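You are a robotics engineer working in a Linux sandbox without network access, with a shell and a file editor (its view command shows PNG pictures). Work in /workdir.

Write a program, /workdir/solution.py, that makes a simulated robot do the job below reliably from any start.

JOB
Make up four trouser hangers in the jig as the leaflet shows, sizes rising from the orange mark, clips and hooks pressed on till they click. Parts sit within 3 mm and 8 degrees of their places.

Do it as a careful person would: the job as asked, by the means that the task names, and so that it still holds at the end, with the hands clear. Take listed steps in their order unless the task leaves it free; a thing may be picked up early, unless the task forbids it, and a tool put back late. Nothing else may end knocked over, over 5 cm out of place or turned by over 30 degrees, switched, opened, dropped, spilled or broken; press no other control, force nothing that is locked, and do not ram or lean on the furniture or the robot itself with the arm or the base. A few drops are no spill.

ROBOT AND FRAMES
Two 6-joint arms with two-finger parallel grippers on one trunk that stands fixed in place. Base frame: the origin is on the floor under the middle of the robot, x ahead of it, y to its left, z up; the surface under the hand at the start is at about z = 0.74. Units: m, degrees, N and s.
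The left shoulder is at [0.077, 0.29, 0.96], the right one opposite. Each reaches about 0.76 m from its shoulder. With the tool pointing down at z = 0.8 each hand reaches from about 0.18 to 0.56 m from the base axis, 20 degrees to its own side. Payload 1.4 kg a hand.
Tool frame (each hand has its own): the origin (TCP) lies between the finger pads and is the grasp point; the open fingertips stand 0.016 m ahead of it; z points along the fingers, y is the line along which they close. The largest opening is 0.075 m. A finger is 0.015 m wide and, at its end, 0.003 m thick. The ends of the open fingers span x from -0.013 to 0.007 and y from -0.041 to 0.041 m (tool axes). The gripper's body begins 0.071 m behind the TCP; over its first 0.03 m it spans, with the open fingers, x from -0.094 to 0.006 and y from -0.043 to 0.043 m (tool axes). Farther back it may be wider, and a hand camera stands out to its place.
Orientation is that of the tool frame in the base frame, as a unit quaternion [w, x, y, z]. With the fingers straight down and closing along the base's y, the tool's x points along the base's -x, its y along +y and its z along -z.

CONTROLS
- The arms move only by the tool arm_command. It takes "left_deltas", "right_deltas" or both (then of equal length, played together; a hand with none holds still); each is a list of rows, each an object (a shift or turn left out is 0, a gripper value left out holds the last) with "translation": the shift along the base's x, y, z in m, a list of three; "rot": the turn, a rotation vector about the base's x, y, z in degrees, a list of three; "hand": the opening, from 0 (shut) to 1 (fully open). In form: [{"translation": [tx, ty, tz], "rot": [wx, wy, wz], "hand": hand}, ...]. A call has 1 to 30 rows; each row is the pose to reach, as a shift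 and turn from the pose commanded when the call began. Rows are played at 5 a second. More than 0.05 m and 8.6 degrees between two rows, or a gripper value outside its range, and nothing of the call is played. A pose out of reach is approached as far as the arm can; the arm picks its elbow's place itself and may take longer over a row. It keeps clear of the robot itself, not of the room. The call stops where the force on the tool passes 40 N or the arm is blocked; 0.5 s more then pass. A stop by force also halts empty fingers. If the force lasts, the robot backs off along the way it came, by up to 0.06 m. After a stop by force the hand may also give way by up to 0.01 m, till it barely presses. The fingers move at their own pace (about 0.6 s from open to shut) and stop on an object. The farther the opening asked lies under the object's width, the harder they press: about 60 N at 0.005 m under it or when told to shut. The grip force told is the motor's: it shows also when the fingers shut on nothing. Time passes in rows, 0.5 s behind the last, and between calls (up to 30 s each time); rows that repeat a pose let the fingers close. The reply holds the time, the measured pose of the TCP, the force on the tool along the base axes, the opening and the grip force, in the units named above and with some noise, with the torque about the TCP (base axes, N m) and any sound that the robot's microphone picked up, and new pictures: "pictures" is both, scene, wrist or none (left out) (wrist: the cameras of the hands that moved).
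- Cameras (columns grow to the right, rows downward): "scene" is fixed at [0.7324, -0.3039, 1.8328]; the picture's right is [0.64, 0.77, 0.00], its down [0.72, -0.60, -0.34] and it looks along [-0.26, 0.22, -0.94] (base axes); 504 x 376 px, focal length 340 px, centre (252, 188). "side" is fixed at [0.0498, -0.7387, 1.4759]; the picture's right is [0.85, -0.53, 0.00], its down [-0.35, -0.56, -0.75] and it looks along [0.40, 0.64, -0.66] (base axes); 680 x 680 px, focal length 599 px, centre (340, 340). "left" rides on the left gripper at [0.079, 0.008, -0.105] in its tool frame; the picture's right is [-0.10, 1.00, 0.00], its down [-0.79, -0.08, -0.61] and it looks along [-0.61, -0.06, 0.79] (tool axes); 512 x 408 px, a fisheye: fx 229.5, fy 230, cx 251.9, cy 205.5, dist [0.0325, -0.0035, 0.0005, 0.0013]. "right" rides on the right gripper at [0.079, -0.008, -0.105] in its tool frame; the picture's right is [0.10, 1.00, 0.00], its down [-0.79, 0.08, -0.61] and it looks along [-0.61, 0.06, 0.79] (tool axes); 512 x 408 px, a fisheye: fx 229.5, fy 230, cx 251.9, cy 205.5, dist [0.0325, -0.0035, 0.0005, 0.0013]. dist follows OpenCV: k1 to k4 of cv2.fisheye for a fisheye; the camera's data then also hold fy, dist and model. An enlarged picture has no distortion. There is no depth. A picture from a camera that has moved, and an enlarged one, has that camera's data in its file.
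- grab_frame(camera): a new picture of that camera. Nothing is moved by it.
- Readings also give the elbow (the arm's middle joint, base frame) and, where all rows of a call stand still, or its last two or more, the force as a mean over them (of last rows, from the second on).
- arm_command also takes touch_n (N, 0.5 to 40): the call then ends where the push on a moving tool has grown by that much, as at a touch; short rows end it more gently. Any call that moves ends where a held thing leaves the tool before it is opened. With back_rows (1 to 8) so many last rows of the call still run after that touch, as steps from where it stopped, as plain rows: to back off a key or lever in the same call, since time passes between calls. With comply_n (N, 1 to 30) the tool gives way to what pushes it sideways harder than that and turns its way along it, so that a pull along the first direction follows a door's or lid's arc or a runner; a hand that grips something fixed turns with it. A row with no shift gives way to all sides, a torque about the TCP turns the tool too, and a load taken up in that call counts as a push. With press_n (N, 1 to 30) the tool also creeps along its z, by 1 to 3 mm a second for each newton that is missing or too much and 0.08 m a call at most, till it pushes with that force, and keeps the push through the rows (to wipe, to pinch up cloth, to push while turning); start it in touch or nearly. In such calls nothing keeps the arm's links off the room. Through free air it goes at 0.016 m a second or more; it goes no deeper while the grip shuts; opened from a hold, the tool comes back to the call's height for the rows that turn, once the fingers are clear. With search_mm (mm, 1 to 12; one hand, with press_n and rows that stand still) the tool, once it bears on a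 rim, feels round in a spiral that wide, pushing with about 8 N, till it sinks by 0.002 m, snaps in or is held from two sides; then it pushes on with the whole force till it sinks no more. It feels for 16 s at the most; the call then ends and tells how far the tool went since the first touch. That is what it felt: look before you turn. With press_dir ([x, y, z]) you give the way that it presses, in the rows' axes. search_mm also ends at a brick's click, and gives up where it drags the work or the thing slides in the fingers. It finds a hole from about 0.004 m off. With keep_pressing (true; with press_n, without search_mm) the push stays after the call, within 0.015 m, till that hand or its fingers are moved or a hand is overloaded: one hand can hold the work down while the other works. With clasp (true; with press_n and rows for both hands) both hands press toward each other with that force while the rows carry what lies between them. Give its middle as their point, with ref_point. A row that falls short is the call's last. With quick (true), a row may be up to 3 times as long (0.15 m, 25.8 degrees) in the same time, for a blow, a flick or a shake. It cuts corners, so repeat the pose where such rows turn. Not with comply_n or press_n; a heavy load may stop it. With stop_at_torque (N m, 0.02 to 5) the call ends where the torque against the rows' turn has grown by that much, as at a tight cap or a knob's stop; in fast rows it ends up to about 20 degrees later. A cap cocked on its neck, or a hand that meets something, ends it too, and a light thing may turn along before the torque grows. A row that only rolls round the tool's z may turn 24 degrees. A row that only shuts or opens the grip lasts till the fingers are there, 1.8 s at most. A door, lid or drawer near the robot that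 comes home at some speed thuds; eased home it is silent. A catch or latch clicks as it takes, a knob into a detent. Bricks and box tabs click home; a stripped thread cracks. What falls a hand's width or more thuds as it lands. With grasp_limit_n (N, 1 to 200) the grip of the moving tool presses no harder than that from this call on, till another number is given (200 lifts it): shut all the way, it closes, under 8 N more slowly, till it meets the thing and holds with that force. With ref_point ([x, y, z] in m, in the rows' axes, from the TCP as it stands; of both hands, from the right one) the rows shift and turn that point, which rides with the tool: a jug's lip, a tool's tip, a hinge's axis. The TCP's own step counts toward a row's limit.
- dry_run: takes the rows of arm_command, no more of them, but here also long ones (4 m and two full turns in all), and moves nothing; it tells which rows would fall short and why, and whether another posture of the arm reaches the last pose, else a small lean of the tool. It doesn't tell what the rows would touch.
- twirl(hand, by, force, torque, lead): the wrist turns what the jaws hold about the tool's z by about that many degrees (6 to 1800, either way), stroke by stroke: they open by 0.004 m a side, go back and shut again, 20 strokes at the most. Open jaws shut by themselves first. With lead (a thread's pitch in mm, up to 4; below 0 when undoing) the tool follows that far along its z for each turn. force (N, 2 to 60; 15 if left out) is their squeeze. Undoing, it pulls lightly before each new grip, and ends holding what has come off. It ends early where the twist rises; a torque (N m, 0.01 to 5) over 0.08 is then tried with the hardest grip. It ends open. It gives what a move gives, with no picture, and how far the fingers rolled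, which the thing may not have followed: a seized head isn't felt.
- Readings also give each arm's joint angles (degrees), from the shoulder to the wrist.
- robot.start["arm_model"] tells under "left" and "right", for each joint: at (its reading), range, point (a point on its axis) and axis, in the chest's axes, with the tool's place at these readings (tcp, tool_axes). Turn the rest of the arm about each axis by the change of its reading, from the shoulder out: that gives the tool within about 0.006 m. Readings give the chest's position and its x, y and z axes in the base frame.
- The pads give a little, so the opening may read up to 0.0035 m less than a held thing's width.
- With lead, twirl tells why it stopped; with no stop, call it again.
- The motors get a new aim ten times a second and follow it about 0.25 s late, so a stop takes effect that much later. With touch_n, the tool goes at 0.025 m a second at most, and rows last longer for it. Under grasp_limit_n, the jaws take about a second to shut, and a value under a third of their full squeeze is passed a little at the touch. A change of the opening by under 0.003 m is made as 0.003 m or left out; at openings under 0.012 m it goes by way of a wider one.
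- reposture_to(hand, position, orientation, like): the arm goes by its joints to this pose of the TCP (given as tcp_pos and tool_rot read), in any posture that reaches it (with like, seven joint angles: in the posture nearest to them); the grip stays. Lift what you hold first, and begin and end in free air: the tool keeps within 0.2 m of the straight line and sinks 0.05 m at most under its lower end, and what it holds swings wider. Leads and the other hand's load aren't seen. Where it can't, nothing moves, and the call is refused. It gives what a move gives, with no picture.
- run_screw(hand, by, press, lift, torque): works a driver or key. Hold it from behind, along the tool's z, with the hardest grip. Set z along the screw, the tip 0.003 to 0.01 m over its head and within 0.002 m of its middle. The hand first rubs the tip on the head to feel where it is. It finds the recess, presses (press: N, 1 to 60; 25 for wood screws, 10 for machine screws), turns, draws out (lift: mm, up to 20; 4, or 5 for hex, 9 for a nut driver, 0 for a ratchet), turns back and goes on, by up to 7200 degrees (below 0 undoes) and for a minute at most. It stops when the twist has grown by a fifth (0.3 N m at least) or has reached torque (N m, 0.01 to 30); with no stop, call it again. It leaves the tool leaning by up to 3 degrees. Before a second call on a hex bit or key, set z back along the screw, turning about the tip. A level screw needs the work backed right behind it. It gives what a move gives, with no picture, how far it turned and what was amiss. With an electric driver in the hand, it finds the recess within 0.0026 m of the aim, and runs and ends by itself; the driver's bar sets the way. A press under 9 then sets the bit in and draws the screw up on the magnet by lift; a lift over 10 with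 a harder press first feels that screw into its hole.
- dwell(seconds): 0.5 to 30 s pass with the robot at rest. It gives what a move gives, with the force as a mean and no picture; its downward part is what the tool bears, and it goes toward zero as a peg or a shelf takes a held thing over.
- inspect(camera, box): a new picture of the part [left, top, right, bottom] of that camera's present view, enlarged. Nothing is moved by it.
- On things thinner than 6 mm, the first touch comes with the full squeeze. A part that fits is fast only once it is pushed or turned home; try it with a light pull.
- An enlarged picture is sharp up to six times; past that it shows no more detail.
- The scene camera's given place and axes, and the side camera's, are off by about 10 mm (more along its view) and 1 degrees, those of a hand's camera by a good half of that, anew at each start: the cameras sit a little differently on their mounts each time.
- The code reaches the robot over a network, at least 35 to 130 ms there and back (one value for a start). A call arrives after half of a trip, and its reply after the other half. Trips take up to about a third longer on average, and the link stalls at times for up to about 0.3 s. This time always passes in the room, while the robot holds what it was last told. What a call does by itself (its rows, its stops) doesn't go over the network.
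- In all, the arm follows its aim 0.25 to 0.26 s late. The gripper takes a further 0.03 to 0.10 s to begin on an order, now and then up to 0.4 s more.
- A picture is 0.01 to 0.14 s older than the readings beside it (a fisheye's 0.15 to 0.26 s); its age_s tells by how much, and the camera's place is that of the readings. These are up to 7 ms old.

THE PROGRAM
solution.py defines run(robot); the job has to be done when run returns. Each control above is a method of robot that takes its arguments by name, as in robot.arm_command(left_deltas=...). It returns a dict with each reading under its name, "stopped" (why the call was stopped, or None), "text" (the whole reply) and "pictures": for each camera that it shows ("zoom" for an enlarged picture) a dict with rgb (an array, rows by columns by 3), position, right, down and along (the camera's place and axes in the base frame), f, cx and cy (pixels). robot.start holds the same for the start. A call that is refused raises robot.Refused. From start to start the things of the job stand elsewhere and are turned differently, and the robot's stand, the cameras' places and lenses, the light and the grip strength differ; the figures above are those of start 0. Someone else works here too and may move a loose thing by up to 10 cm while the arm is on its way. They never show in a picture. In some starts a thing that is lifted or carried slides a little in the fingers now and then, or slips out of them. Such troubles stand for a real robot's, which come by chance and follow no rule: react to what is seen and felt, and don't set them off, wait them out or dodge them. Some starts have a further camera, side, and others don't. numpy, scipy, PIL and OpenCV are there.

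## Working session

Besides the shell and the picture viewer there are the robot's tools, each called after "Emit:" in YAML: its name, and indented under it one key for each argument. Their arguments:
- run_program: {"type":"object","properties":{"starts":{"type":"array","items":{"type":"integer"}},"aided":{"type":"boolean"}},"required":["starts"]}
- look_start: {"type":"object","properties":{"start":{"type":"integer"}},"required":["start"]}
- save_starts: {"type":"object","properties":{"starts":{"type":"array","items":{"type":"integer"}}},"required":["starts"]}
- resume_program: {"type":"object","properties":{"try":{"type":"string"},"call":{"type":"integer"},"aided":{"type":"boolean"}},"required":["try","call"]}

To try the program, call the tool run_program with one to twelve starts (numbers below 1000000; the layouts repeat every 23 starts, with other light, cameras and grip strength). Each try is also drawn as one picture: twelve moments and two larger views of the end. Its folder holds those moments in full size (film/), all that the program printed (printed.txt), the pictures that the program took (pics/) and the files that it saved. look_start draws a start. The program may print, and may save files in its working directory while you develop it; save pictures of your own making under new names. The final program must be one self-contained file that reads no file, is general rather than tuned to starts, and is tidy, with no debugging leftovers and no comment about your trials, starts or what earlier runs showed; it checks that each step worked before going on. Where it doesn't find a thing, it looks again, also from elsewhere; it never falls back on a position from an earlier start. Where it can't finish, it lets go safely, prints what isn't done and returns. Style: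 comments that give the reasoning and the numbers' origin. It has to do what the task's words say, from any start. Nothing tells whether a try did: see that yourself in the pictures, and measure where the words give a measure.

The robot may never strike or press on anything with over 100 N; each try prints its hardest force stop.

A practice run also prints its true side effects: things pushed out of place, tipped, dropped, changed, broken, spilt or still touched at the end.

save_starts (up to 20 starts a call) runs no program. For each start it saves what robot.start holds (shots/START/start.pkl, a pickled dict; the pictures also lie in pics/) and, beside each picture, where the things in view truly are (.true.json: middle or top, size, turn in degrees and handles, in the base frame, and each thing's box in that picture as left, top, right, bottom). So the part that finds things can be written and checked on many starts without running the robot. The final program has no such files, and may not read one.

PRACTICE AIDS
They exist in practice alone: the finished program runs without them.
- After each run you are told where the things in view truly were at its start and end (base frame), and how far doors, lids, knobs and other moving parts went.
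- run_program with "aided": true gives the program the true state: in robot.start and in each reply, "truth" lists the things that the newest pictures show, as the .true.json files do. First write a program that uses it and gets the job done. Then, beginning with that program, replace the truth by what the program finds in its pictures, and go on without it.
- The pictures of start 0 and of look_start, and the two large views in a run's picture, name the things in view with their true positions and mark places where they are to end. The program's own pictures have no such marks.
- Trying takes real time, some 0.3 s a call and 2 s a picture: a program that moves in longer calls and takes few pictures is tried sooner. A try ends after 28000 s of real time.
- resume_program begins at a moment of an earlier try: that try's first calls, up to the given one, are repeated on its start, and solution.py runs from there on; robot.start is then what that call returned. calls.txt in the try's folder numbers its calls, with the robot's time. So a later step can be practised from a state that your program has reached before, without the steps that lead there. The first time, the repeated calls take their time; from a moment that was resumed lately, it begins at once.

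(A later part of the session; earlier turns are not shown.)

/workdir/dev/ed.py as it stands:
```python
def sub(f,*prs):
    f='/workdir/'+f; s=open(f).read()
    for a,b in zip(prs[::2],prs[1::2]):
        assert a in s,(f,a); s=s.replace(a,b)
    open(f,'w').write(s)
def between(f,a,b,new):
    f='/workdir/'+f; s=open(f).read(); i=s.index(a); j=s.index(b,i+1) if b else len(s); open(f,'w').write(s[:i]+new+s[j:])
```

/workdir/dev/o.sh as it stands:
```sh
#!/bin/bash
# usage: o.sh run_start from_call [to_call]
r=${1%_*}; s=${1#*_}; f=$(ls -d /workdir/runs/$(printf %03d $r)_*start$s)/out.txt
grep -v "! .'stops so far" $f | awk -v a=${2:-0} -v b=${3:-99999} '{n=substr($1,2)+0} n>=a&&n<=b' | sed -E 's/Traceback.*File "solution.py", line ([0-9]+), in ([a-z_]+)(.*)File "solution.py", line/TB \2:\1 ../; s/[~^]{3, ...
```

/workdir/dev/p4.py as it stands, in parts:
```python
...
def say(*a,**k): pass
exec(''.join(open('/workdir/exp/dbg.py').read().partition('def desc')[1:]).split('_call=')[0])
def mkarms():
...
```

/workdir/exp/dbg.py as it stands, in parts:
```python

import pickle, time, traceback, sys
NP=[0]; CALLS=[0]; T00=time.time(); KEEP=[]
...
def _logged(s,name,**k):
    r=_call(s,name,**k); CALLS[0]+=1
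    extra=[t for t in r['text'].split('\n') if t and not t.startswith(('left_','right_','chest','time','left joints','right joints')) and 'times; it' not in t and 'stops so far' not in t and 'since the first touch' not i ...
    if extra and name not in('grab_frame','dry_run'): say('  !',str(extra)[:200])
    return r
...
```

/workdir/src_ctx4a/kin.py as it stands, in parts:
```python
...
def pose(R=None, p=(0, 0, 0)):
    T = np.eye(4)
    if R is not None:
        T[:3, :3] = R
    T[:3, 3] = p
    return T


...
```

Emit:
run_program:
  starts: [0,1,2,3,5,7,8,20]

```text
start 0: the program ran to its end; ended at 1316 s after 896 calls; force stops 0; side effects: none; picture: runs/025_start0/film.png
truly, at the start (base frame, m): hanger bar middle [0.385, 0.255, 0.768], turned -90.0 degrees; yellow size marker middle [0.651, -0.236, 0.757], turned 93.0 degrees; hanger bar middle [0.437, 0.255, 0.768], turned -90.0 degrees; green size marker middle [0.318, -0.187, 0.75], turned 100.0 degrees; hanger bar middle [0.489, 0.255, 0.768], turned -90.0 degrees; blue size marker middle [0.564, -0.311, 0.757], turned -67.0 degrees; hanger bar middle [0.348, 0.313, 0.768], turned 91.0 degrees; red size marker middle [0.679, -0.193, 0.757], turned -35.0 degrees; trouser clip middle [0.53, -0.216, 0.758], turned -116.0 degrees; trouser clip middle [0.651, -0.463, 0.757], turned -43.0 degrees; swivel hook middle [0.609, 0.203, 0.755], turned -144.0 degrees; trouser clip middle [0.331, -0.029, 0.755], turned 53.0 degrees; trouser clip middle [0.52, -0.341, 0.758], turned -49.0 degrees; swivel hook middle [0.349, 0.099, 0.755], turned -13.0 degrees; trouser clip middle [0.417, -0.46, 0.757], turned -170.0 degrees; trouser clip middle [0.439, -0.319, 0.758], turned 173.0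 degrees
truly, at the end (base frame, m): hanger bar middle [0.56, -0.035, 0.808], turned -90.0 degrees; yellow size marker middle [0.439, -0.034, 0.818], turned 90.0 degrees; hanger bar middle [0.439, -0.035, 0.808], turned -90.0 degrees; green size marker middle [0.499, -0.036, 0.818], turned -112.0 degrees; hanger bar middle [0.5, -0.036, 0.808], turned -90.0 degrees; blue size marker middle [0.56, -0.035, 0.818], turned -44.0 degrees; hanger bar middle [0.619, -0.036, 0.808], turned 90.0 degrees; red size marker middle [0.619, -0.037, 0.818], turned -39.0 degrees; trouser clip middle [0.5, -0.111, 0.795], turned -90.0 degrees; trouser clip middle [0.439, -0.11, 0.795], turned 90.0 degrees; swivel hook middle [0.5, -0.036, 0.86], turned -91.0 degrees; trouser clip middle [0.56, -0.11, 0.795], turned 90.0 degrees; trouser clip middle [0.499, 0.039, 0.795], turned -90.0 degrees; swivel hook middle [0.619, -0.036, 0.86], turned -92.0 degrees; trouser clip middle [0.439, 0.04, 0.795], turned 91.0 degrees; trouser clip middle [0.619, 0.039, 0.795], turned 90.0 degrees
Four hangers are made up.

start 1: the program ran to its end; ended at 2951 s after 1630 calls; force stops 0; side effects: th clip11 on the floor; picture: runs/025_start1/film.png
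truly, at the start (base frame, m): hanger bar middle [0.404, 0.458, 0.768], turned -91.0 degrees; yellow size marker middle [0.564, -0.175, 0.757], turned -172.0 degrees; hanger bar middle [0.72, 0.34, 0.75], turned -92.0 degrees; green size marker middle [0.37, 0.017, 0.757], turned 178.0 degrees; hanger bar middle [0.489, 0.405, 0.768], turned -90.0 degrees; blue size marker middle [0.531, -0.113, 0.757], turned -173.0 degrees; hanger bar middle [0.541, 0.405, 0.768], turned -90.0 degrees; red size marker middle [0.644, -0.201, 0.757], turned 48.0 degrees; trouser clip middle [0.461, -0.239, 0.758], turned -59.0 degrees; trouser clip middle [0.664, -0.131, 0.757], turned 70.0 degrees; swivel hook middle [0.339, 0.488, 0.752], turned -95.0 degrees; trouser clip middle [0.354, -0.126, 0.758], turned 33.0 degrees; trouser clip middle [0.664, -0.304, 0.757], turned -39.0 degrees; swivel hook middle [0.671, 0.501, 0.751], turned -46.0 degrees; trouser clip middle [0.324, -0.061, 0.749], turned -175.0 degrees; trouser clip middle [0.348, -0.23, 0.757], turned -131.0 degrees
truly, at the end (base frame, m): hanger bar middle [0.5, 0.115, 0.808], turned -90.0 degrees; yellow size marker middle [0.564, -0.175, 0.757], turned -172.0 degrees; hanger bar middle [0.62, 0.116, 0.808], turned -90.0 degrees; green size marker middle [0.37, 0.017, 0.757], turned 178.0 degrees; hanger bar middle [0.56, 0.116, 0.808], turned -90.0 degrees; blue size marker middle [0.52, -0.102, 0.757], turned 149.0 degrees; hanger bar middle [0.44, 0.115, 0.808], turned -90.0 degrees; red size marker middle [0.644, -0.201, 0.757], turned 48.0 degrees; trouser clip middle [0.56, 0.191, 0.795], turned -90.0 degrees; trouser clip middle [0.56, 0.041, 0.795], turned 90.0 degrees; swivel hook middle [0.339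, 0.488, 0.752], turned -95.0 degrees; trouser clip middle [0.62, 0.191, 0.795], turned -90.0 degrees; trouser clip middle [0.942, -0.516, 0.009], turned -135.0 degrees; swivel hook middle [0.431, -0.074, 0.755], turned 170.0 degrees; trouser clip middle [0.5, 0.04, 0.795], turned 90.0 degrees; trouser clip middle [0.5, 0.19, 0.795], turned -90.0 degrees
Stopped, as the right clip 1 could not be fitted. Not done: right clip 1, red marker, blue marker, green marker, yellow marker, hook 4, hook 3, hook 2, hook 1.

start 2: the program ran to its end; ended at 943 s after 454 calls; force stops 0; side effects: th bar1 is still touched; picture: runs/025_start2/film.png
truly, at the start (base frame, m): hanger bar middle [0.385, 0.305, 0.768], turned -90.0 degrees; yellow size marker middle [0.54, -0.278, 0.757], turned 50.0 degrees; hanger bar middle [0.719, 0.244, 0.75], turned 86.0 degrees; green size marker middle [0.528, -0.323, 0.757], turned -86.0 degrees; hanger bar middle [0.489, 0.305, 0.768], turned -90.0 degrees; blue size marker middle [0.36, -0.192, 0.757], turned 8.0 degrees; hanger bar middle [0.541, 0.305, 0.768], turned -90.0 degrees; red size marker middle [0.641, -0.205, 0.757], turned 115.0 degrees; trouser clip middle [0.364, -0.051, 0.758], turned 99.0 degrees; trouser clip middle [0.683, -0.083, 0.757], turned 81.0 degrees; swivel hook middle [0.68, 0.424, 0.751], turned -62.0 degrees; trouser clip middle [0.339, -0.302, 0.757], turned -107.0 degrees; trouser clip middle [0.628, -0.296, 0.758], turned -54.0 degrees; swivel hook middle [0.421, 0.322, 0.755], turned 16.0 degrees; trouser clip middle [0.54, -0.176, 0.758], turned -112.0 degrees; trouser clip middle [0.351, -0.377, 0.758], turned 104.0 degrees
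truly, at the end (base frame, m): hanger bar middle [0.589, 0.033, 0.808], turned -86.0 degrees; yellow size marker middle [0.529, -0.265, 0.757], turned 54.0 degrees; hanger bar middle [0.441, 0.017, 0.82], turned -90.0 degrees; green size marker middle [0.52, -0.311, 0.757], turned -83.0 degrees; hanger bar middle [0.528, 0.029, 0.808], turned -86.0 degrees; blue size marker middle [0.343, -0.192, 0.757], turned 12.0 degrees; hanger bar middle [0.469, 0.024, 0.808], turned -86.0 degrees; red size marker middle [0.625, -0.185, 0.757], turned 114.0 degrees; trouser clip middle [0.337, -0.052, 0.758], turned 102.0 degrees; trouser clip middle [0.339, 0.014, 0.758], turned 155.0 degrees; swivel hook middle [0.622, 0.444, 0.751], turned -71.0 degrees; trouser clip middle [0.327, -0.303, 0.757], turned -104.0 degrees; trouser clip middle [0.618, -0.276, 0.758], turned -48.0 degrees; swivel hook middle [0.371, 0.325, 0.755], turned 20.0 degrees; trouser clip middle [0.522, -0.164, 0.758], turned -108.0 degrees; trouser clip middle [0.347, -0.378, 0.758], turned 109.0 degrees
Stopped, as the bar 1 could not be fitted. Not done: bar 1, left clip 4, left clip 3, left clip 2, left clip 1, right clip 4, right clip 3, right clip 2, right clip 1, red marker, blue marker, green marker, yellow marker, hook 4, hook 3, hook 2, hook 1.
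The left hand is not clear: there is no free spot to lay a part on.

start 3: the program ran to its end; ended at 2874 s after 1602 calls; force stops 2, the hardest at 43 N; side effects: none; picture: runs/025_start3/film.png
truly, at the start (base frame, m): hanger bar middle [0.285, 0.355, 0.768], turned -90.0 degrees; yellow size marker middle [0.252, -0.088, 0.757], turned 90.0 degrees; hanger bar middle [0.337, 0.355, 0.768], turned -90.0 degrees; green size marker middle [0.284, 0.024, 0.757], turned 126.0 degrees; hanger bar middle [0.389, 0.355, 0.768], turned -90.0 degrees; blue size marker middle [0.553, -0.202, 0.757], turned -155.0 degrees; hanger bar middle [0.466, 0.436, 0.768], turned -91.0 degrees; red size marker middle [0.318, -0.224, 0.757], turned -140.0 degrees; trouser clip middle [0.436, -0.149, 0.758], turned 133.0 degrees; trouser clip middle [0.252, -0.331, 0.758], turned -143.0 degrees; swivel hook middle [0.549, 0.414, 0.755], turned 58.0 degrees; trouser clip middle [0.277, 0.137, 0.758], turned -92.0 degrees; trouser clip middle [0.356, -0.094, 0.758], turned 73.0 degrees; swivel hook middle [0.579, 0.334, 0.752], turned 133.0 degrees; trouser clip middle [0.546, -0.15, 0.758], turned 89.0 degrees; trouser clip middle [0.231, -0.238, 0.755], turned 127.0 degrees
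truly, at the end (base frame, m): hanger bar middle [0.34, 0.065, 0.808], turned -90.0 degrees; yellow size marker middle [0.252, -0.088, 0.757], turned 90.0 degrees; hanger bar middle [0.399, 0.065, 0.808], turned -90.0 degrees; green size marker middle [0.284, 0.024, 0.757], turned 126.0 degrees; hanger bar middle [0.46, 0.066, 0.808], turned -90.0 degrees; blue size marker middle [0.553, -0.202, 0.757], turned -155.0 degrees; hanger bar middle [0.52, 0.065, 0.808], turned -90.0 degrees; red size marker middle [0.318, -0.224, 0.757], turned -140.0 degrees; trouser clip middle [0.46, 0.141, 0.795], turned 89.0 degrees; trouser clip middle [0.399, 0.14, 0.795], turned -90.0 degrees; swivel hook middle [0.549, 0.414, 0.755], turned 58.0 degrees; trouser clip middle [0.484, -0.012, 0.781], turned -122.0 degrees; trouser clip middle [0.399, -0.01, 0.795], turned -90.0 degrees; swivel hook middle [0.579, 0.334, 0.752], turned 133.0 degrees; trouser clip middle [0.52, -0.01, 0.795], turned 90.0 degrees; trouser clip middle [0.34, 0.14, 0.795], turned 90.0 degrees
Stopped, as the right clip 1 could not be fitted. Not done: right clip 1, red marker, blue marker, green marker, yellow marker, hook 4, hook 3, hook 2, hook 1.

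start 5: the program ran to its end; ended at 763 s after 519 calls; force stops 1, the hardest at 40 N; side effects: th clip00 is still touched; picture: runs/025_start5/film.png
truly, at the start (base frame, m): hanger bar middle [0.235, 0.205, 0.768], turned -90.0 degrees; yellow size marker middle [0.3, -0.44, 0.757], turned 36.0 degrees; hanger bar middle [0.287, 0.205, 0.768], turned -90.0 degrees; green size marker middle [0.549, -0.453, 0.75], turned -92.0 degrees; hanger bar middle [0.192, 0.187, 0.768], turned -86.0 degrees; blue size marker middle [0.195, -0.415, 0.757], turned 1.0 degrees; hanger bar middle [0.391, 0.205, 0.768], turned -90.0 degrees; red size marker middle [0.362, -0.39, 0.757], turned 73.0 degrees; trouser clip middle [0.437, -0.274, 0.758], turned -121.0 degrees; trouser clip middle [0.345, -0.451, 0.758], turned 42.0 degrees; swivel hook middle [0.341, 0.303, 0.755], turned -158.0 degrees; trouser clip middle [0.442, -0.309, 0.758], turned 59.0 degrees; trouser clip middle [0.224, -0.113, 0.758], turned 38.0 degrees; swivel hook middle [0.489, 0.315, 0.755], turned -59.0 degrees; trouser clip middle [0.237, -0.199, 0.758], turned -34.0 degrees; trouser clip middle [0.544, -0.278, 0.755], turned -66.0 degrees
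truly, at the end (base frame, m): hanger bar middle [0.349, -0.083, 0.808], turned -90.0 degrees; yellow size marker middle [0.3, -0.44, 0.757], turned 36.0 degrees; hanger bar middle [0.41, -0.084, 0.808], turned -90.0 degrees; green size marker middle [0.549, -0.453, 0.75], turned -92.0 degrees; hanger bar middle [0.289, -0.085, 0.808], turned -90.0 degrees; blue size marker middle [0.195, -0.415, 0.757], turned 1.0 degrees; hanger bar middle [0.47, -0.085, 0.808], turned -90.0 degrees; red size marker middle [0.362, -0.39, 0.757], turned 73.0 degrees; trouser clip middle [0.355, -0.002, 0.84], turned 91.0 degrees; trouser clip middle [0.41, -0.009, 0.795], turned 90.0 degrees; swivel hook middle [0.341, 0.303, 0.755], turned -158.0 degrees; trouser clip middle [0.349, -0.008, 0.795], turned 90.0 degrees; trouser clip middle [0.224, -0.112, 0.758], turned 38.0 degrees; swivel hook middle [0.489, 0.316, 0.755], turned -59.0 degrees; trouser clip middle [0.237, -0.198, 0.758], turned -34.0 degrees; trouser clip middle [0.545, -0.278, 0.754], turned -66.0 degrees
Stopped, as the left clip 2 could not be fitted. Not done: left clip 2, left clip 1, right clip 4, right clip 3, right clip 2, right clip 1, red marker, blue marker, green marker, yellow marker, hook 4, hook 3, hook 2, hook 1.
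The right hand is not clear: the right arm fell short.

start 7: the program ran to its end; ended at 2876 s after 1353 calls; force stops 0; side effects: none; picture: runs/025_start7/film.png
truly, at the start (base frame, m): hanger bar middle [0.235, 0.205, 0.768], turned -90.0 degrees; yellow size marker middle [0.468, -0.387, 0.757], turned -118.0 degrees; hanger bar middle [0.287, 0.205, 0.768], turned -90.0 degrees; green size marker middle [0.401, -0.275, 0.757], turned -13.0 degrees; hanger bar middle [0.339, 0.205, 0.768], turned -90.0 degrees; blue size marker middle [0.522, -0.361, 0.757], turned 99.0 degrees; hanger bar middle [0.391, 0.205, 0.768], turned -90.0 degrees; red size marker middle [0.196, -0.283, 0.757], turned 154.0 degrees; trouser clip middle [0.198, -0.052, 0.757], turned -82.0 degrees; trouser clip middle [0.181, -0.355, 0.755], turned -41.0 degrees; swivel hook middle [0.53, -0.011, 0.752], turned 41.0 degrees; trouser clip middle [0.54, -0.172, 0.755], turned -45.0 degrees; trouser clip middle [0.43, -0.488, 0.758], turned -59.0 degrees; swivel hook middle [0.538, 0.288, 0.749], turned -33.0 degrees; trouser clip middle [0.324, -0.493, 0.758], turned 54.0 degrees; trouser clip middle [0.547, -0.258, 0.749], turned 172.0 degrees
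truly, at the end (base frame, m): hanger bar middle [0.315, -0.059, 0.808], turned -95.0 degrees; yellow size marker middle [0.314, -0.059, 0.818], turned -71.0 degrees; hanger bar middle [0.378, -0.064, 0.814], turned -93.0 degrees; green size marker middle [0.378, -0.062, 0.824], turned -3.0 degrees; hanger bar middle [0.436, -0.069, 0.808], turned -95.0 degrees; blue size marker middle [0.438, -0.068, 0.818], turned 98.0 degrees; hanger bar middle [0.519, -0.001, 0.795], turned -94.0 degrees; red size marker middle [0.509, -0.002, 0.798], turned 101.0 degrees; trouser clip middle [0.309, -0.133, 0.795], turned -95.0 degrees; trouser clip middle [0.429, -0.143, 0.795], turned -95.0 degrees; swivel hook middle [0.338, -0.125, 0.759], turned -5.0 degrees; trouser clip middle [0.382, 0.011, 0.797], turned -93.0 degrees; trouser clip middle [0.441, 0.006, 0.795], turned 85.0 degrees; swivel hook middle [0.469, -0.003, 0.812], turned -94.0 degrees; trouser clip middle [0.536, 0.071, 0.814], turned 86.0 degrees; trouser clip middle [0.374, -0.139, 0.805], turned -93.0 degrees
Stopped, as the hook 2 could not be fitted. Not done: hook 2, hook 1.

start 8: the program ran to its end; ended at 1628 s after 969 calls; force stops 0; side effects: none; picture: runs/025_start8/film.png
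truly, at the start (base frame, m): hanger bar middle [0.335, 0.355, 0.768], turned -90.0 degrees; yellow size marker middle [0.27, -0.334, 0.75], turned -78.0 degrees; hanger bar middle [0.3, 0.346, 0.768], turned 91.0 degrees; green size marker middle [0.539, -0.375, 0.753], turned -131.0 degrees; hanger bar middle [0.439, 0.355, 0.768], turned -90.0 degrees; blue size marker middle [0.502, -0.153, 0.757], turned -179.0 degrees; hanger bar middle [0.525, 0.376, 0.768], turned -95.0 degrees; red size marker middle [0.609, -0.315, 0.757], turned -158.0 degrees; trouser clip middle [0.325, 0.165, 0.758], turned 60.0 degrees; trouser clip middle [0.501, -0.092, 0.758], turned 130.0 degrees; swivel hook middle [0.638, 0.35, 0.75], turned -106.0 degrees; trouser clip middle [0.445, -0.245, 0.758], turned 5.0 degrees; trouser clip middle [0.288, -0.035, 0.757], turned -94.0 degrees; swivel hook middle [0.61, 0.266, 0.755], turned 0.0 degrees; trouser clip middle [0.522, -0.296, 0.758], turned -82.0 degrees; trouser clip middle [0.611, -0.148, 0.758], turned 178.0 degrees
truly, at the end (base frame, m): hanger bar middle [0.389, 0.064, 0.808], turned -90.0 degrees; yellow size marker middle [0.39, 0.065, 0.818], turned 111.0 degrees; hanger bar middle [0.569, 0.066, 0.808], turned 90.0 degrees; green size marker middle [0.45, 0.066, 0.818], turned 9.0 degrees; hanger bar middle [0.45, 0.065, 0.808], turned -90.0 degrees; blue size marker middle [0.51, 0.063, 0.818], turned 135.0 degrees; hanger bar middle [0.51, 0.064, 0.808], turned -90.0 degrees; red size marker middle [0.569, 0.065, 0.818], turned -168.0 degrees; trouser clip middle [0.45, 0.14, 0.795], turned -90.0 degrees; trouser clip middle [0.45, -0.01, 0.795], turned 90.0 degrees; swivel hook middle [0.51, 0.064,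 0.86], turned -87.0 degrees; trouser clip middle [0.569, -0.009, 0.795], turned 90.0 degrees; trouser clip middle [0.389, 0.139, 0.795], turned -90.0 degrees; swivel hook middle [0.605, 0.261, 0.755], turned 14.0 degrees; trouser clip middle [0.569, 0.141, 0.795], turned -90.0 degrees; trouser clip middle [0.389, -0.011, 0.795], turned 90.0 degrees
Stopped, as the hook 2 could not be fitted. Not done: hook 2, hook 1.

start 20: the program ran to its end; ended at 1464 s after 904 calls; force stops 0; side effects: none; picture: runs/025_start20/film.png
truly, at the start (base frame, m): hanger bar middle [0.33, 0.159, 0.759], turned -88.0 degrees; yellow size marker middle [0.556, -0.296, 0.757], turned -35.0 degrees; hanger bar middle [0.437, 0.255, 0.768], turned -90.0 degrees; green size marker middle [0.703, -0.033, 0.75], turned 91.0 degrees; hanger bar middle [0.489, 0.255, 0.768], turned -90.0 degrees; blue size marker middle [0.548, -0.475, 0.752], turned -116.0 degrees; hanger bar middle [0.541, 0.255, 0.768], turned -90.0 degrees; red size marker middle [0.655, -0.463, 0.757], turned 169.0 degrees; trouser clip middle [0.364, -0.012, 0.758], turned -49.0 degrees; trouser clip middle [0.629, -0.202, 0.758], turned -31.0 degrees; swivel hook middle [0.673, 0.194, 0.754], turned -152.0 degrees; trouser clip middle [0.552, -0.204, 0.758], turned -60.0 degrees; trouser clip middle [0.566, -0.384, 0.758], turned 7.0 degrees; swivel hook middle [0.581, 0.201, 0.755], turned 147.0 degrees; trouser clip middle [0.499, -0.215, 0.758], turned -138.0 degrees; trouser clip middle [0.374, -0.107, 0.758], turned -177.0 degrees
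truly, at the end (base frame, m): hanger bar middle [0.619, -0.034, 0.808], turned -90.0 degrees; yellow size marker middle [0.44, -0.035, 0.818], turned -34.0 degrees; hanger bar middle [0.5, -0.035, 0.808], turned -90.0 degrees; green size marker middle [0.499, -0.035, 0.818], turned 158.0 degrees; hanger bar middle [0.56, -0.035, 0.808], turned -90.0 degrees; blue size marker middle [0.56, -0.036, 0.818], turned -21.0 degrees; hanger bar middle [0.44, -0.035, 0.808], turned -90.0 degrees; red size marker middle [0.618, -0.034, 0.818], turned -136.0 degrees; trouser clip middle [0.619, 0.041, 0.795], turned 90.0 degrees; trouser clip middle [0.5, -0.11, 0.795], turned 90.0 degrees; swivel hook middle [0.44, -0.035, 0.86], turned -89.0 degrees; trouser clip middle [0.44, 0.04, 0.795], turned -90.0 degrees; trouser clip middle [0.56, -0.11, 0.795], turned -90.0 degrees; swivel hook middle [0.619, -0.034, 0.86], turned -90.0 degrees; trouser clip middle [0.619, -0.109, 0.795], turned -90.0 degrees; trouser clip middle [0.5, 0.04, 0.795], turned 90.0 degrees
Four hangers are made up.
```

```bash
cd /workdir; python3 dev/st.py 25
```

```text
25_0 (L0) b1 b1 b1 b1 c1 c1 c1 c2 c1 c1 c1 c1 m1 m2 m2 m1 h1 h2 h4 h12 | c896 p177 END real 1654 s cpu 142 s
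   c61 p16 [ready] NOTE flipped green marker
   c613 p140 [hook 4] ! ['the left forearm leant on something up to 5 N']+
   c833 p171 [hook 1] a hook does not go in thread<fit
25_1 (L1) b1 b1 b1 b1 c1 c1 c1 c1 c1 c1 c1 | c1630 p201 END real 3042 s cpu 723 s
   c55 p15 [bring out bar 20] === bring out bar 20
   c69 p18 [bring out hook 20] === bring out hook 20
   c340 p83 [right clip 4] ! ['heard: thud']+
   c376 p91 [right clip 3] a clip is not where it was take_up+
   c544 p114 [right clip 1] no hand can take a clip as it lies take_up
   c549 p115 [right clip 1] a clip is not where it was take_up
   c553 p115 [right clip 1] no hand camera gets a view of a place look_down<examine<search<recover<cope
   c598 p117 [right clip 1] no clip is to be found advance<fill+++
   c741 p123 [right clip 1] a clip is not where it was take_up
   c842 p132 [right clip 1] no clip is to be found advance<fill+
   c904 p138 [right clip 1] a clip is not where it was pick+
   c1004 p145 [right clip 1] no clip is to be found advance<fill+
25_2 (L2) b1 b1 b1 b18 | c454 p96 END real 1348 s cpu 485 s
   c98 p16 [bring out bar 20] === bring out bar 20
   c100 p17 [bring out bar 20] no hand can take a bar as it lies take_up<bring_out++
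   c110 p19 [bring out clip 20] === bring out clip 20
   c187 p42 [bar 1] a pose is out of reach joints_for<line<close_on<pick++++++++++++++++
   c292 p76 [bar 1] the hand did not get to its grasp close_on<pick
   c297 p77 [bar 1] a bar is not where it was take_up
   c375 p88 [bar 1] a bar does not go in thread<fit++
25_3 (L3) b1 b1 b1 b1 c1 c1 c1 c1 c1 c6 c2 | c1602 p211 END real 2808 s cpu 408 s
   c225 p59 [left clip 2] a clip is not where it was pick
   c239 p62 [left clip 2] ! ['stopped in row 1 (right hand): the force on the tool passed its limit at 43 N (the readings are from after
   c239 p62 [left clip 2] the hand did not get to its grasp close_on<pick
   c429 p96 [right clip 3] a clip is not in its seat fit
   c527 p110 [right clip 2] ! ['stopped in row 1 (right hand): the force on the tool passed its limit at 40 N (the readings are from after
   c530 p111 [right clip 2] nopath right [29.5 19.2 126.9 11.8 -2.6 46.5] [66.2 53 99.9 -53.8 -4.5 -24.5] [array([6  392.2 50.1]) array([1
   c530 p111 [right clip 2] there is no free path travel<travel<hand_over
   c553 p118 [right clip 2] the right clip 2 is not well seated fit
   c612 p128 [right clip 1] a clip is not where it was take_up
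   c626 p131 [right clip 1] the fingers did not close on the part as planned close_on<pick
   c631 p132 [right clip 1] a clip is not where it was take_up+
   c750 p143 [right clip 1] no clip is to be found advance<fill+
25_5 (L5) b2 b1 b1 b1 c1 c1 c13 | c519 p111 END real 1107 s cpu 125 s
   c62 p17 [ready] NOTE flipped green marker
   c175 p44 [bar 1] a bar is not where it was pick+
   c312 p75 [left clip 2] ! ['stopped in row 2 (right hand): the force on the tool passed its limit at 40 N (the readings are from after
   c313 p75 [left clip 2] the left clip 2 has not clicked fit
   c348 p84 [left clip 2] ! ["right hand out of reach approached as far as the arm can: row 1 (row 1: the arm would meet the robot's bod++
   c351 p84 [left clip 2] ! ["right hand out of reach approached as far as the arm can: row 2 (row 2: the arm would meet the robot's bod
   c352 p84 [left clip 2] ! ["right hand out of reach approached as far as the arm can: row 1 (row 1: the arm would meet the robot's bod
   c353 p84 [left clip 2] ! ["right hand out of reach approached as far as the arm can: row 2 (row 2: the arm would meet the robot's bod+
   c355 p84 [left clip 2] ! ["right hand out of reach approached as far as the arm can: row 1 (row 1: the arm would meet the robot's bod++++
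   c361 p84 [left clip 2] ! ["right hand out of reach approached as far as the arm can: row 2 (row 2: the arm would meet the robot's bod
   c362 p84 [left clip 2] ! ["right hand out of reach approached as far as the arm can: row 1 (row 1: the arm would meet the robot's bod++++++++++++++++++++++++++++++++++++
   c398 p84 [left clip 2] a clip does not go in thread<fit
25_7 (L7) b1 b1 b1 b1 c1 c1 c1 c1 c1 c1 c1 c1 m1 m2 m4 m2 h2 h1 h8 | c1353 p255 END real 4134 s cpu 1352 s
   c64 p19 [bring out clip 20] === bring out clip 20
   c68 p21 [bring out clip 20] a clip is not where it was pick<bring_out
   c353 p89 [right clip 3] the hand did not get to its grasp close_on<pick
   c446 p109 [right clip 1] a clip is not where it was pick+
   c466 p114 [right clip 1] ! ["right hand out of reach approached as far as the arm can: row 25 (row 25: the arm would meet the robot's b
   c468 p115 [right clip 1] ! ["right hand out of reach approached as far as the arm can: row 2 (row 2: the arm would meet the robot's bod
   c469 p115 [right clip 1] ! ["right hand out of reach approached as far as the arm can: row 1 (row 1: the arm would meet the robot's bod+
   c470 p115 [right clip 1] the hand did not get to its grasp close_on<pick
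   c478 p117 [right clip 1] ! ["left hand out of reach approached as far as the arm can: row 1 (row 1: the arm would meet the robot's body++
   c480 p117 [right clip 1] the hand did not get to its grasp close_on<pick
   c486 p118 [right clip 1] ! ["right hand out of reach approached as far as the arm can: row 17 (row 17: the arm would meet the robot's b
   c488 p119 [right clip 1] ! ["right hand out of reach approached as far as the arm can: row 1 (row 1: the arm would meet the robot's bod++
25_8 (L8) b1 b1 b1 b1 c1 c1 c1 c1 c1 c3 c1 c1 m1 m2 m1 m2 h1 h10 | c969 p216 END real 2021 s cpu 178 s
   c54 p16 [ready] NOTE flipped yellow marker
   c748 p159 [hook 3] a hook does not go in thread<fit
   c807 p168 [hook 2] the part is not seen in the other hand hand_over+++++
   c848 p180 [hook 2] the fingers did not close on the part as planned close_on<hand_over
   c851 p181 [hook 2] ! ["right hand out of reach approached as far as the arm can: row 3 (row 3: the arm would meet the robot's bod
   c855 p182 [hook 2] the part is not seen in the other hand hand_over+++++++
   c906 p198 [hook 2] ! ["right hand out of reach approached as far as the arm can: row 3 (row 3: the arm would meet the robot's bod
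   c907 p198 [hook 2] ! ["right hand out of reach approached as far as the arm can: row 1 (row 1: the arm would meet the robot's bod+
   c908 p198 [hook 2] the hand did not get to its grasp close_on<hand_over
   c911 p199 [hook 2] ! ["right hand out of reach approached as far as the arm can: row 1 (row 1: the arm would meet the robot's bod
   c915 p200 [hook 2] the part is not seen in the other hand hand_over+++++++
25_20 (L20) b1 b1 b1 b1 c1 c1 c1 c1 c1 c1 c1 c1 m1 m1 m4 m2 h1 h1 h7 h1 | c904 p197 END real 1892 s cpu 183 s
   c60 p15 [ready] NOTE flipped green marker
   c68 p19 [bring out green marker 20] === bring out green marker 20
   c737 p166 [hook 2] nopath left [-67.3 71.3 90.8 -74.7 -18.4 99.8] [20 15 85 75 0 0] [array([16.4 14.7 35.5]) array([172.3 504.4 8
   c737 p166 [hook 2] there is no free path travel<stand_by<travel<hand_over
   c740 p167 [hook 2] ! ["left hand out of reach approached as far as the arm can: row 2 (row 2: the arm would meet the robot's body
   c740 p167 [hook 2] nopath left [-67.5 70.7 92.4 -75.7 -18.5 99.8] [20 15 85 75 0 0] [array([13.7 17.2 32.2]) array([172.3 504.4 8
   c740 p167 [hook 2] there is no free path travel<stand_by<travel<hand_over
   c743 p168 [hook 2] ! ["left hand out of reach approached as far as the arm can: row 1 (row 1: the arm would meet the robot's body
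   c743 p168 [hook 2] nopath left [-67.5 70.7 92.4 -75.7 -18.5 99.8] [20 15 85 75 0 0] [array([13.7 17.1 32.2]) array([172.3 504.4 8
   c743 p168 [hook 2] there is no free path travel<stand_by<travel<hand_over
   c746 p169 [hook 2] ! ["left hand out of reach approached as far as the arm can: row 1 (row 1: the arm would meet the robot's body
   c746 p169 [hook 2] nopath left [-67.5 70.7 92.5 -75.7 -18.5 99.8] [20 15 85 75 0 0] [array([13.5 17.1 32.1]) array([172.3 504.5 8
bar 32 first 0.94 mean 1.6 | clip 49 first 0.90 mean 1.4 | marker 16 first 0.44 mean 1.8 | hook 13 first 0.46 mean 3.9 | 
```

```bash
cd /workdir && cp -r src src_ctx4b; python3 - <<'E'
exec(open('dev/ed.py').read())
sub('exp/dbg.py',"str(extra)[:200])","re.sub(r'hand out of reach, approached as far as the arm can: |rows? [-0-9, ]+:?|the arm would |; the commanded pose.*|\\(the readings are from.*','',str(extra))[:200])",'import pickle,','import re, pickle,')
sub('dev/o.sh',"s/[~^]{3,}//g","s/[~^]{3,}//g; s/hand out of reach approached as far as the arm can: //; s/<advance<fill//; s/the arm would //")
E
W=150 dev/o.sh 25_1 318 345; W=150 dev/o.sh 25_1 372 392; W=150 dev/o.sh 25_1 535 556
```

```text
c318 p80 hop [0 0 0] [-0.6 -0.4 0.2] -7.9 [0.4 0.2 0.8]
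c319 p80 down [0.8 0.3 10.7 0.1 -0 -0.1] [0.9 -0.5 -0.1]
c322 p80 after clip [71 72] [0.6 -1.1 0] [0.1 0 0.1]
c322 p81 seated True 1.3 0.1 0
c325 p81 poke 4.0 L hold[0 0 45] w22 y0 l14 t0 [-1.4 0.6 0.7]
c326 p81 press 4 [-0.3 -0.1 -1] [1.2 0.6 3.4]
c327 p81 press 8 [-0.6 0 -1.6] [0.3 0.0 3.6]
c328 p81 press 12 [-1.3 0.2 -2.2] [0.1 0.5 5.6]
c329 p81 press 16 [-1.4 0.6 -2.7] [1.5 -0.3 10.4]
c330 p81 press 20 [-2.2 1.5 -3.2] [2.8 -0.2 12.1]
c331 p81 ! ['heard: snap']
c331 p81 press 24 [-2.5 1.8 -4.6] [1.1 0.4 13.8]
c333 p81 === right clip 4
c335 p81 examine clip [56 57 33 35] [-0.2 -2.8 -0.8] at [116.7 -376.1 8.3] [-1 0 0]
c335 p82 route pass 3.4 R hold[0 0 10] w22 y-5 l35 t0
c337 p82 pre clip [82 83] [2.8 -2.4 -1.4] [-0.9 -0.3 -0.3]
c340 p83 ! ['heard: thud']
c340 p83 closed 0.0213 0.022 [0 -1.5 -0.2 -0.3 -0.3 -0.5] [-1.1 -0.5 1.7]
c341 p83 ! ['heard: thud']
c342 p83 held clip [54 52] [3.5 -0.4 0.2] [0.7 -0.9 -1]
c342 p84 step pass 3.0 L hold[0 0 45] w22
c345 p84 offer clip [75 75] [-3.1 -5.7 3.2] [-0.1 -0 -0.2]
c372 p90 ! ['heard: snap']
c372 p90 press 16 [-5.1 1.2 -8.5] [1.9 -0.7 9.8]
c374 p90 === right clip 3
c376 p90 examine clip [0 0] [0 0 0] at [133.6 -419.9 8.3] [-1 0 0]
c376 p91 TROUBLE a clip is not where it was take_up
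c540 p112 candidate clip 0.42
c542 p112 examine clip [13 45 16 47] [18.8 1.8 0.4] at [241.6 -218 -1.2] [-1 -0.2 -0.1]
c544 p113 examine clip [6 45 16 6 33 20] [-3.2 -9.6 0.2] at [238.3 -227.6 -1] [-1 -0.2 -0.1]
c544 p114 TROUBLE no hand can take a clip as it lies take_up
c549 p114 examine clip [6 19 11 7 18 14] [-6 26.3 1.8] at [232.5 -201.2 0.8] [-0 1 -0.1]
c549 p115 TROUBLE a clip is not where it was take_up
c553 p115 candidate clip 0.44
c553 p115 TROUBLE no hand camera gets a view of a place look_down<examine<search<recover<cope
```

```bash
cd /workdir && wc -l src/*.py exp/dbg.py
```

```text
   218 src/arm.py
   292 src/cell.py
   251 src/fit.py
   141 src/job.py
   153 src/kin.py
   274 src/main.py
    76 src/parts.py
   284 src/plan.py
   146 src/route.py
   308 src/survey.py
    62 exp/dbg.py
  2205 total
```

```bash
cd /workdir && cat src/job.py
```

```text
# ---------------------------------------------------------------- handling the parts
class Lost(Trouble):
    """A part is not where it was thought to be."""

    def __init__(self, part, how):
        super().__init__(f'a {part.kind.name} {how}')
        self.part = part


def refit(view, part, need=0.3):
    """Fit a part within its doubt or, if that is clearly better, within three times as much. Tells whether it is seen."""
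    tries = [Part(part.kind, part.T, part.cov * wider) for wider in (1, 9)]
    for each in tries:
        each.score = Fit(each).observe(view, each, each.likeness(view.balance), need=need)
    winner = tries[tries[1].score > tries[0].score + 0.06]
    say('fit', part.kind.name, np.round([100 * p.score for p in tries]), (winner.centre() - part.centre()) * 1000, pose_error(winner.T, part.T)[3:] / DEG, tag=1); shot(view, [winner], None)  #D
    part.adopt(winner, view)
    return part.score >= need


class Handler(Cell):
    def __init__(self, robot):
        super().__init__(robot)
        self.failed = []

    def way_out(self, arm, T, opening, length=0.045):
        """The shift by which an open hand at T gets clear with the most room; it also comes in that way."""
        space, back, options = self.space(), -T[:3, 2], [(1, 0.02 * UP)]
        level = unit(back * [1, 1, 0] + 0.3 * T[:3, 0] * [1, 1, 0])
        for cost, way in enumerate((unit(UP + back), UP, back, unit(back - T[:3, 0]), unit(level + 0.2 * UP), unit(0.2 * UP - level))):
            end = shifted(T, length * way)
            if arm.ease(end) > 0 and berth(arm.side, arm.posture(end)) > -0.002:
                room = min(space.room(shifted(T, share * length * way), opening) for share in (0.15, 0.3, 0.5, 0.75, 1))
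                free = space.gaps(hand_points(end, opening)).min()
                options.append((0.0001 * cost - min(room, 0.002) - 0.1 * min(free, 0.015), length * way))
        return min(options, key=lambda o: o[0])[1]

    def watch(self, arm, part):
        """Refit a part to a new picture of a hand camera, taking the camera's place as right."""
        view = arm.look(apply(part.T, part.shape.corners), 0.012)
        view.screens += self.screens(arm, part)
        return refit(view, part)

    def carried(self, arm):
        arm.load.T = arm.tool() @ inv(arm.held.grip)
        return arm.load

    def check_grip(self, arm, mm=2.0, degrees=4.0):
        """Is the part still in the fingers, and how does it sit?"""
        part, gap = self.carried(arm), arm.get('finger_gap')
        part.doubt((mm, 0.5, mm), degrees, arm.tool()[:3, :3], apply(arm.tool(), (0, 0, 0.0085)))
        if gap < 0.0008 or not (self.watch(arm, part) or gap > max(arm.held.hold.width - 0.004, 0.002)):
            arm.load = None
            raise Lost(part, 'has left the fingers')
        arm.held.grip = inv(part.T) @ arm.tool()

    def close_on(self, part, grasp, T):
        arm = grasp.arm
        arm.line(T)
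        arm.settle(T, 0.0011, 2)
        if np.linalg.norm(pose_error(arm.tool(), T)[:3]) > 0.005:
            raise Trouble('the hand did not get to its grasp')
        gap = arm.grip(0, 50)
        say('closed', gap, grasp.hold.width, pose_error(arm.tool(), T) * U, arm.get('wrist_force'))  #D
        # The pads give by up to 3.5 mm.
        if not max(grasp.hold.width - 0.0045, 0.0008) < gap < grasp.hold.width + 0.003:
            raise Trouble('the fingers did not close on the part as planned')
        arm.load, arm.held = part, grasp

    def pick(self, part, grasp):
        arm, planned = grasp.arm, part.T
        self.failed.append(grasp)
        self.travel(arm, arm.joints_for(shifted(grasp.T, self.way_out(arm, grasp.T, grasp.opening))), grasp.opening)
        part.doubt((1.5, 1.5, 0.8), 0.7 if part.kind is BARS else 1.5)
        if not self.watch(arm, part):
            raise Lost(part, 'is not where it was')
        if part.T[:3, 2] @ planned[:3, 2] < 0.95:
            self.failed.pop()
            raise Trouble(f'a {part.kind.name} lies otherwise than was thought')
        moved = part.T @ inv(planned)
        yaw = 0 if grasp.hold.round and abs(planned[2, :3] @ grasp.hold.axis) > 0.9 else math.atan2(moved[1, 0], moved[0, 0])
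        self.close_on(part, grasp, pose(rz(yaw) @ grasp.T[:3, :3], apply(moved, grasp.T[:3, 3])))
        arm.line(shifted(arm.tool(), 0.035 * UP))
        self.check_grip(arm, 2, 1.5 if part.kind is BARS else 4)
        self.failed.pop()

    def hand_over(self, giver, step):
        grasp, taker, part = step.grasp, step.grasp.arm, giver.load
        self.failed.append(grasp)
        self.travel(giver, giver.joints_for(step.place @ giver.held.grip))
        self.travel(taker, taker.joints_for(self.carried(giver).T @ backed(grasp.grip, 0.035)), grasp.opening)
        part.doubt(2.5, 2)
        if not self.watch(taker, part):
            raise Trouble('the part is not seen in the other hand')
        self.close_on(part, grasp, part.T @ grasp.grip)
        giver.load = None
        giver.grip(giver.held.hold.width + 0.012)
        giver.line(backed(giver.tool(), 0.04))
        self.check_grip(taker)
        self.failed.pop()

    def let_go(self, arm, opening):
        self.carried(arm)
        arm.load = None
        arm.grip(opening)
        arm.line(shifted(arm.tool(), self.way_out(arm, arm.tool(), opening)))

    def lay_down(self, arm, step):
        part = arm.load
        self.travel(arm, arm.joints_for(shifted(step.grasp.T, 0.035 * UP)))
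        arm.line(step.grasp.T)
        self.let_go(arm, step.grasp.opening)
        part.T = come_to_rest(part.kind, part.T, self.jig)

    def recover(self, trouble):
        """After a step has gone wrong: free the empty hands, see what the others hold, and find what is lost."""
        lost = [trouble.part] if isinstance(trouble, Lost) else []
        for arm in self.arms:
            if arm.load:
                try:
                    self.check_grip(arm)
                except Lost as loss:
                    lost.append(loss.part)
        for arm in self.arms:
            if not arm.load:
                self.back_off(arm)
        for part in lost:
            self.parts.remove(part)
            self.search(part.centre())

    def back_off(self, arm):
        """Take an empty hand out from among things."""
        other = self.other(arm)
        opening = arm.get('finger_gap') + 0.01 * (arm.get('grip_force') > 5)
        arm.grip(opening)
        if other.load and np.linalg.norm(arm.tool()[:3, 3] - other.tool()[:3, 3]) < 0.15:
            arm.line(backed(arm.tool(), 0.035 if arm.ease(backed(arm.tool(), 0.035)) > 0 else 0))
        elif self.space().gaps(hand_points(arm.tool(), opening)).min() < 0.008:
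            arm.line(shifted(arm.tool(), self.way_out(arm, arm.tool(), opening)))
```

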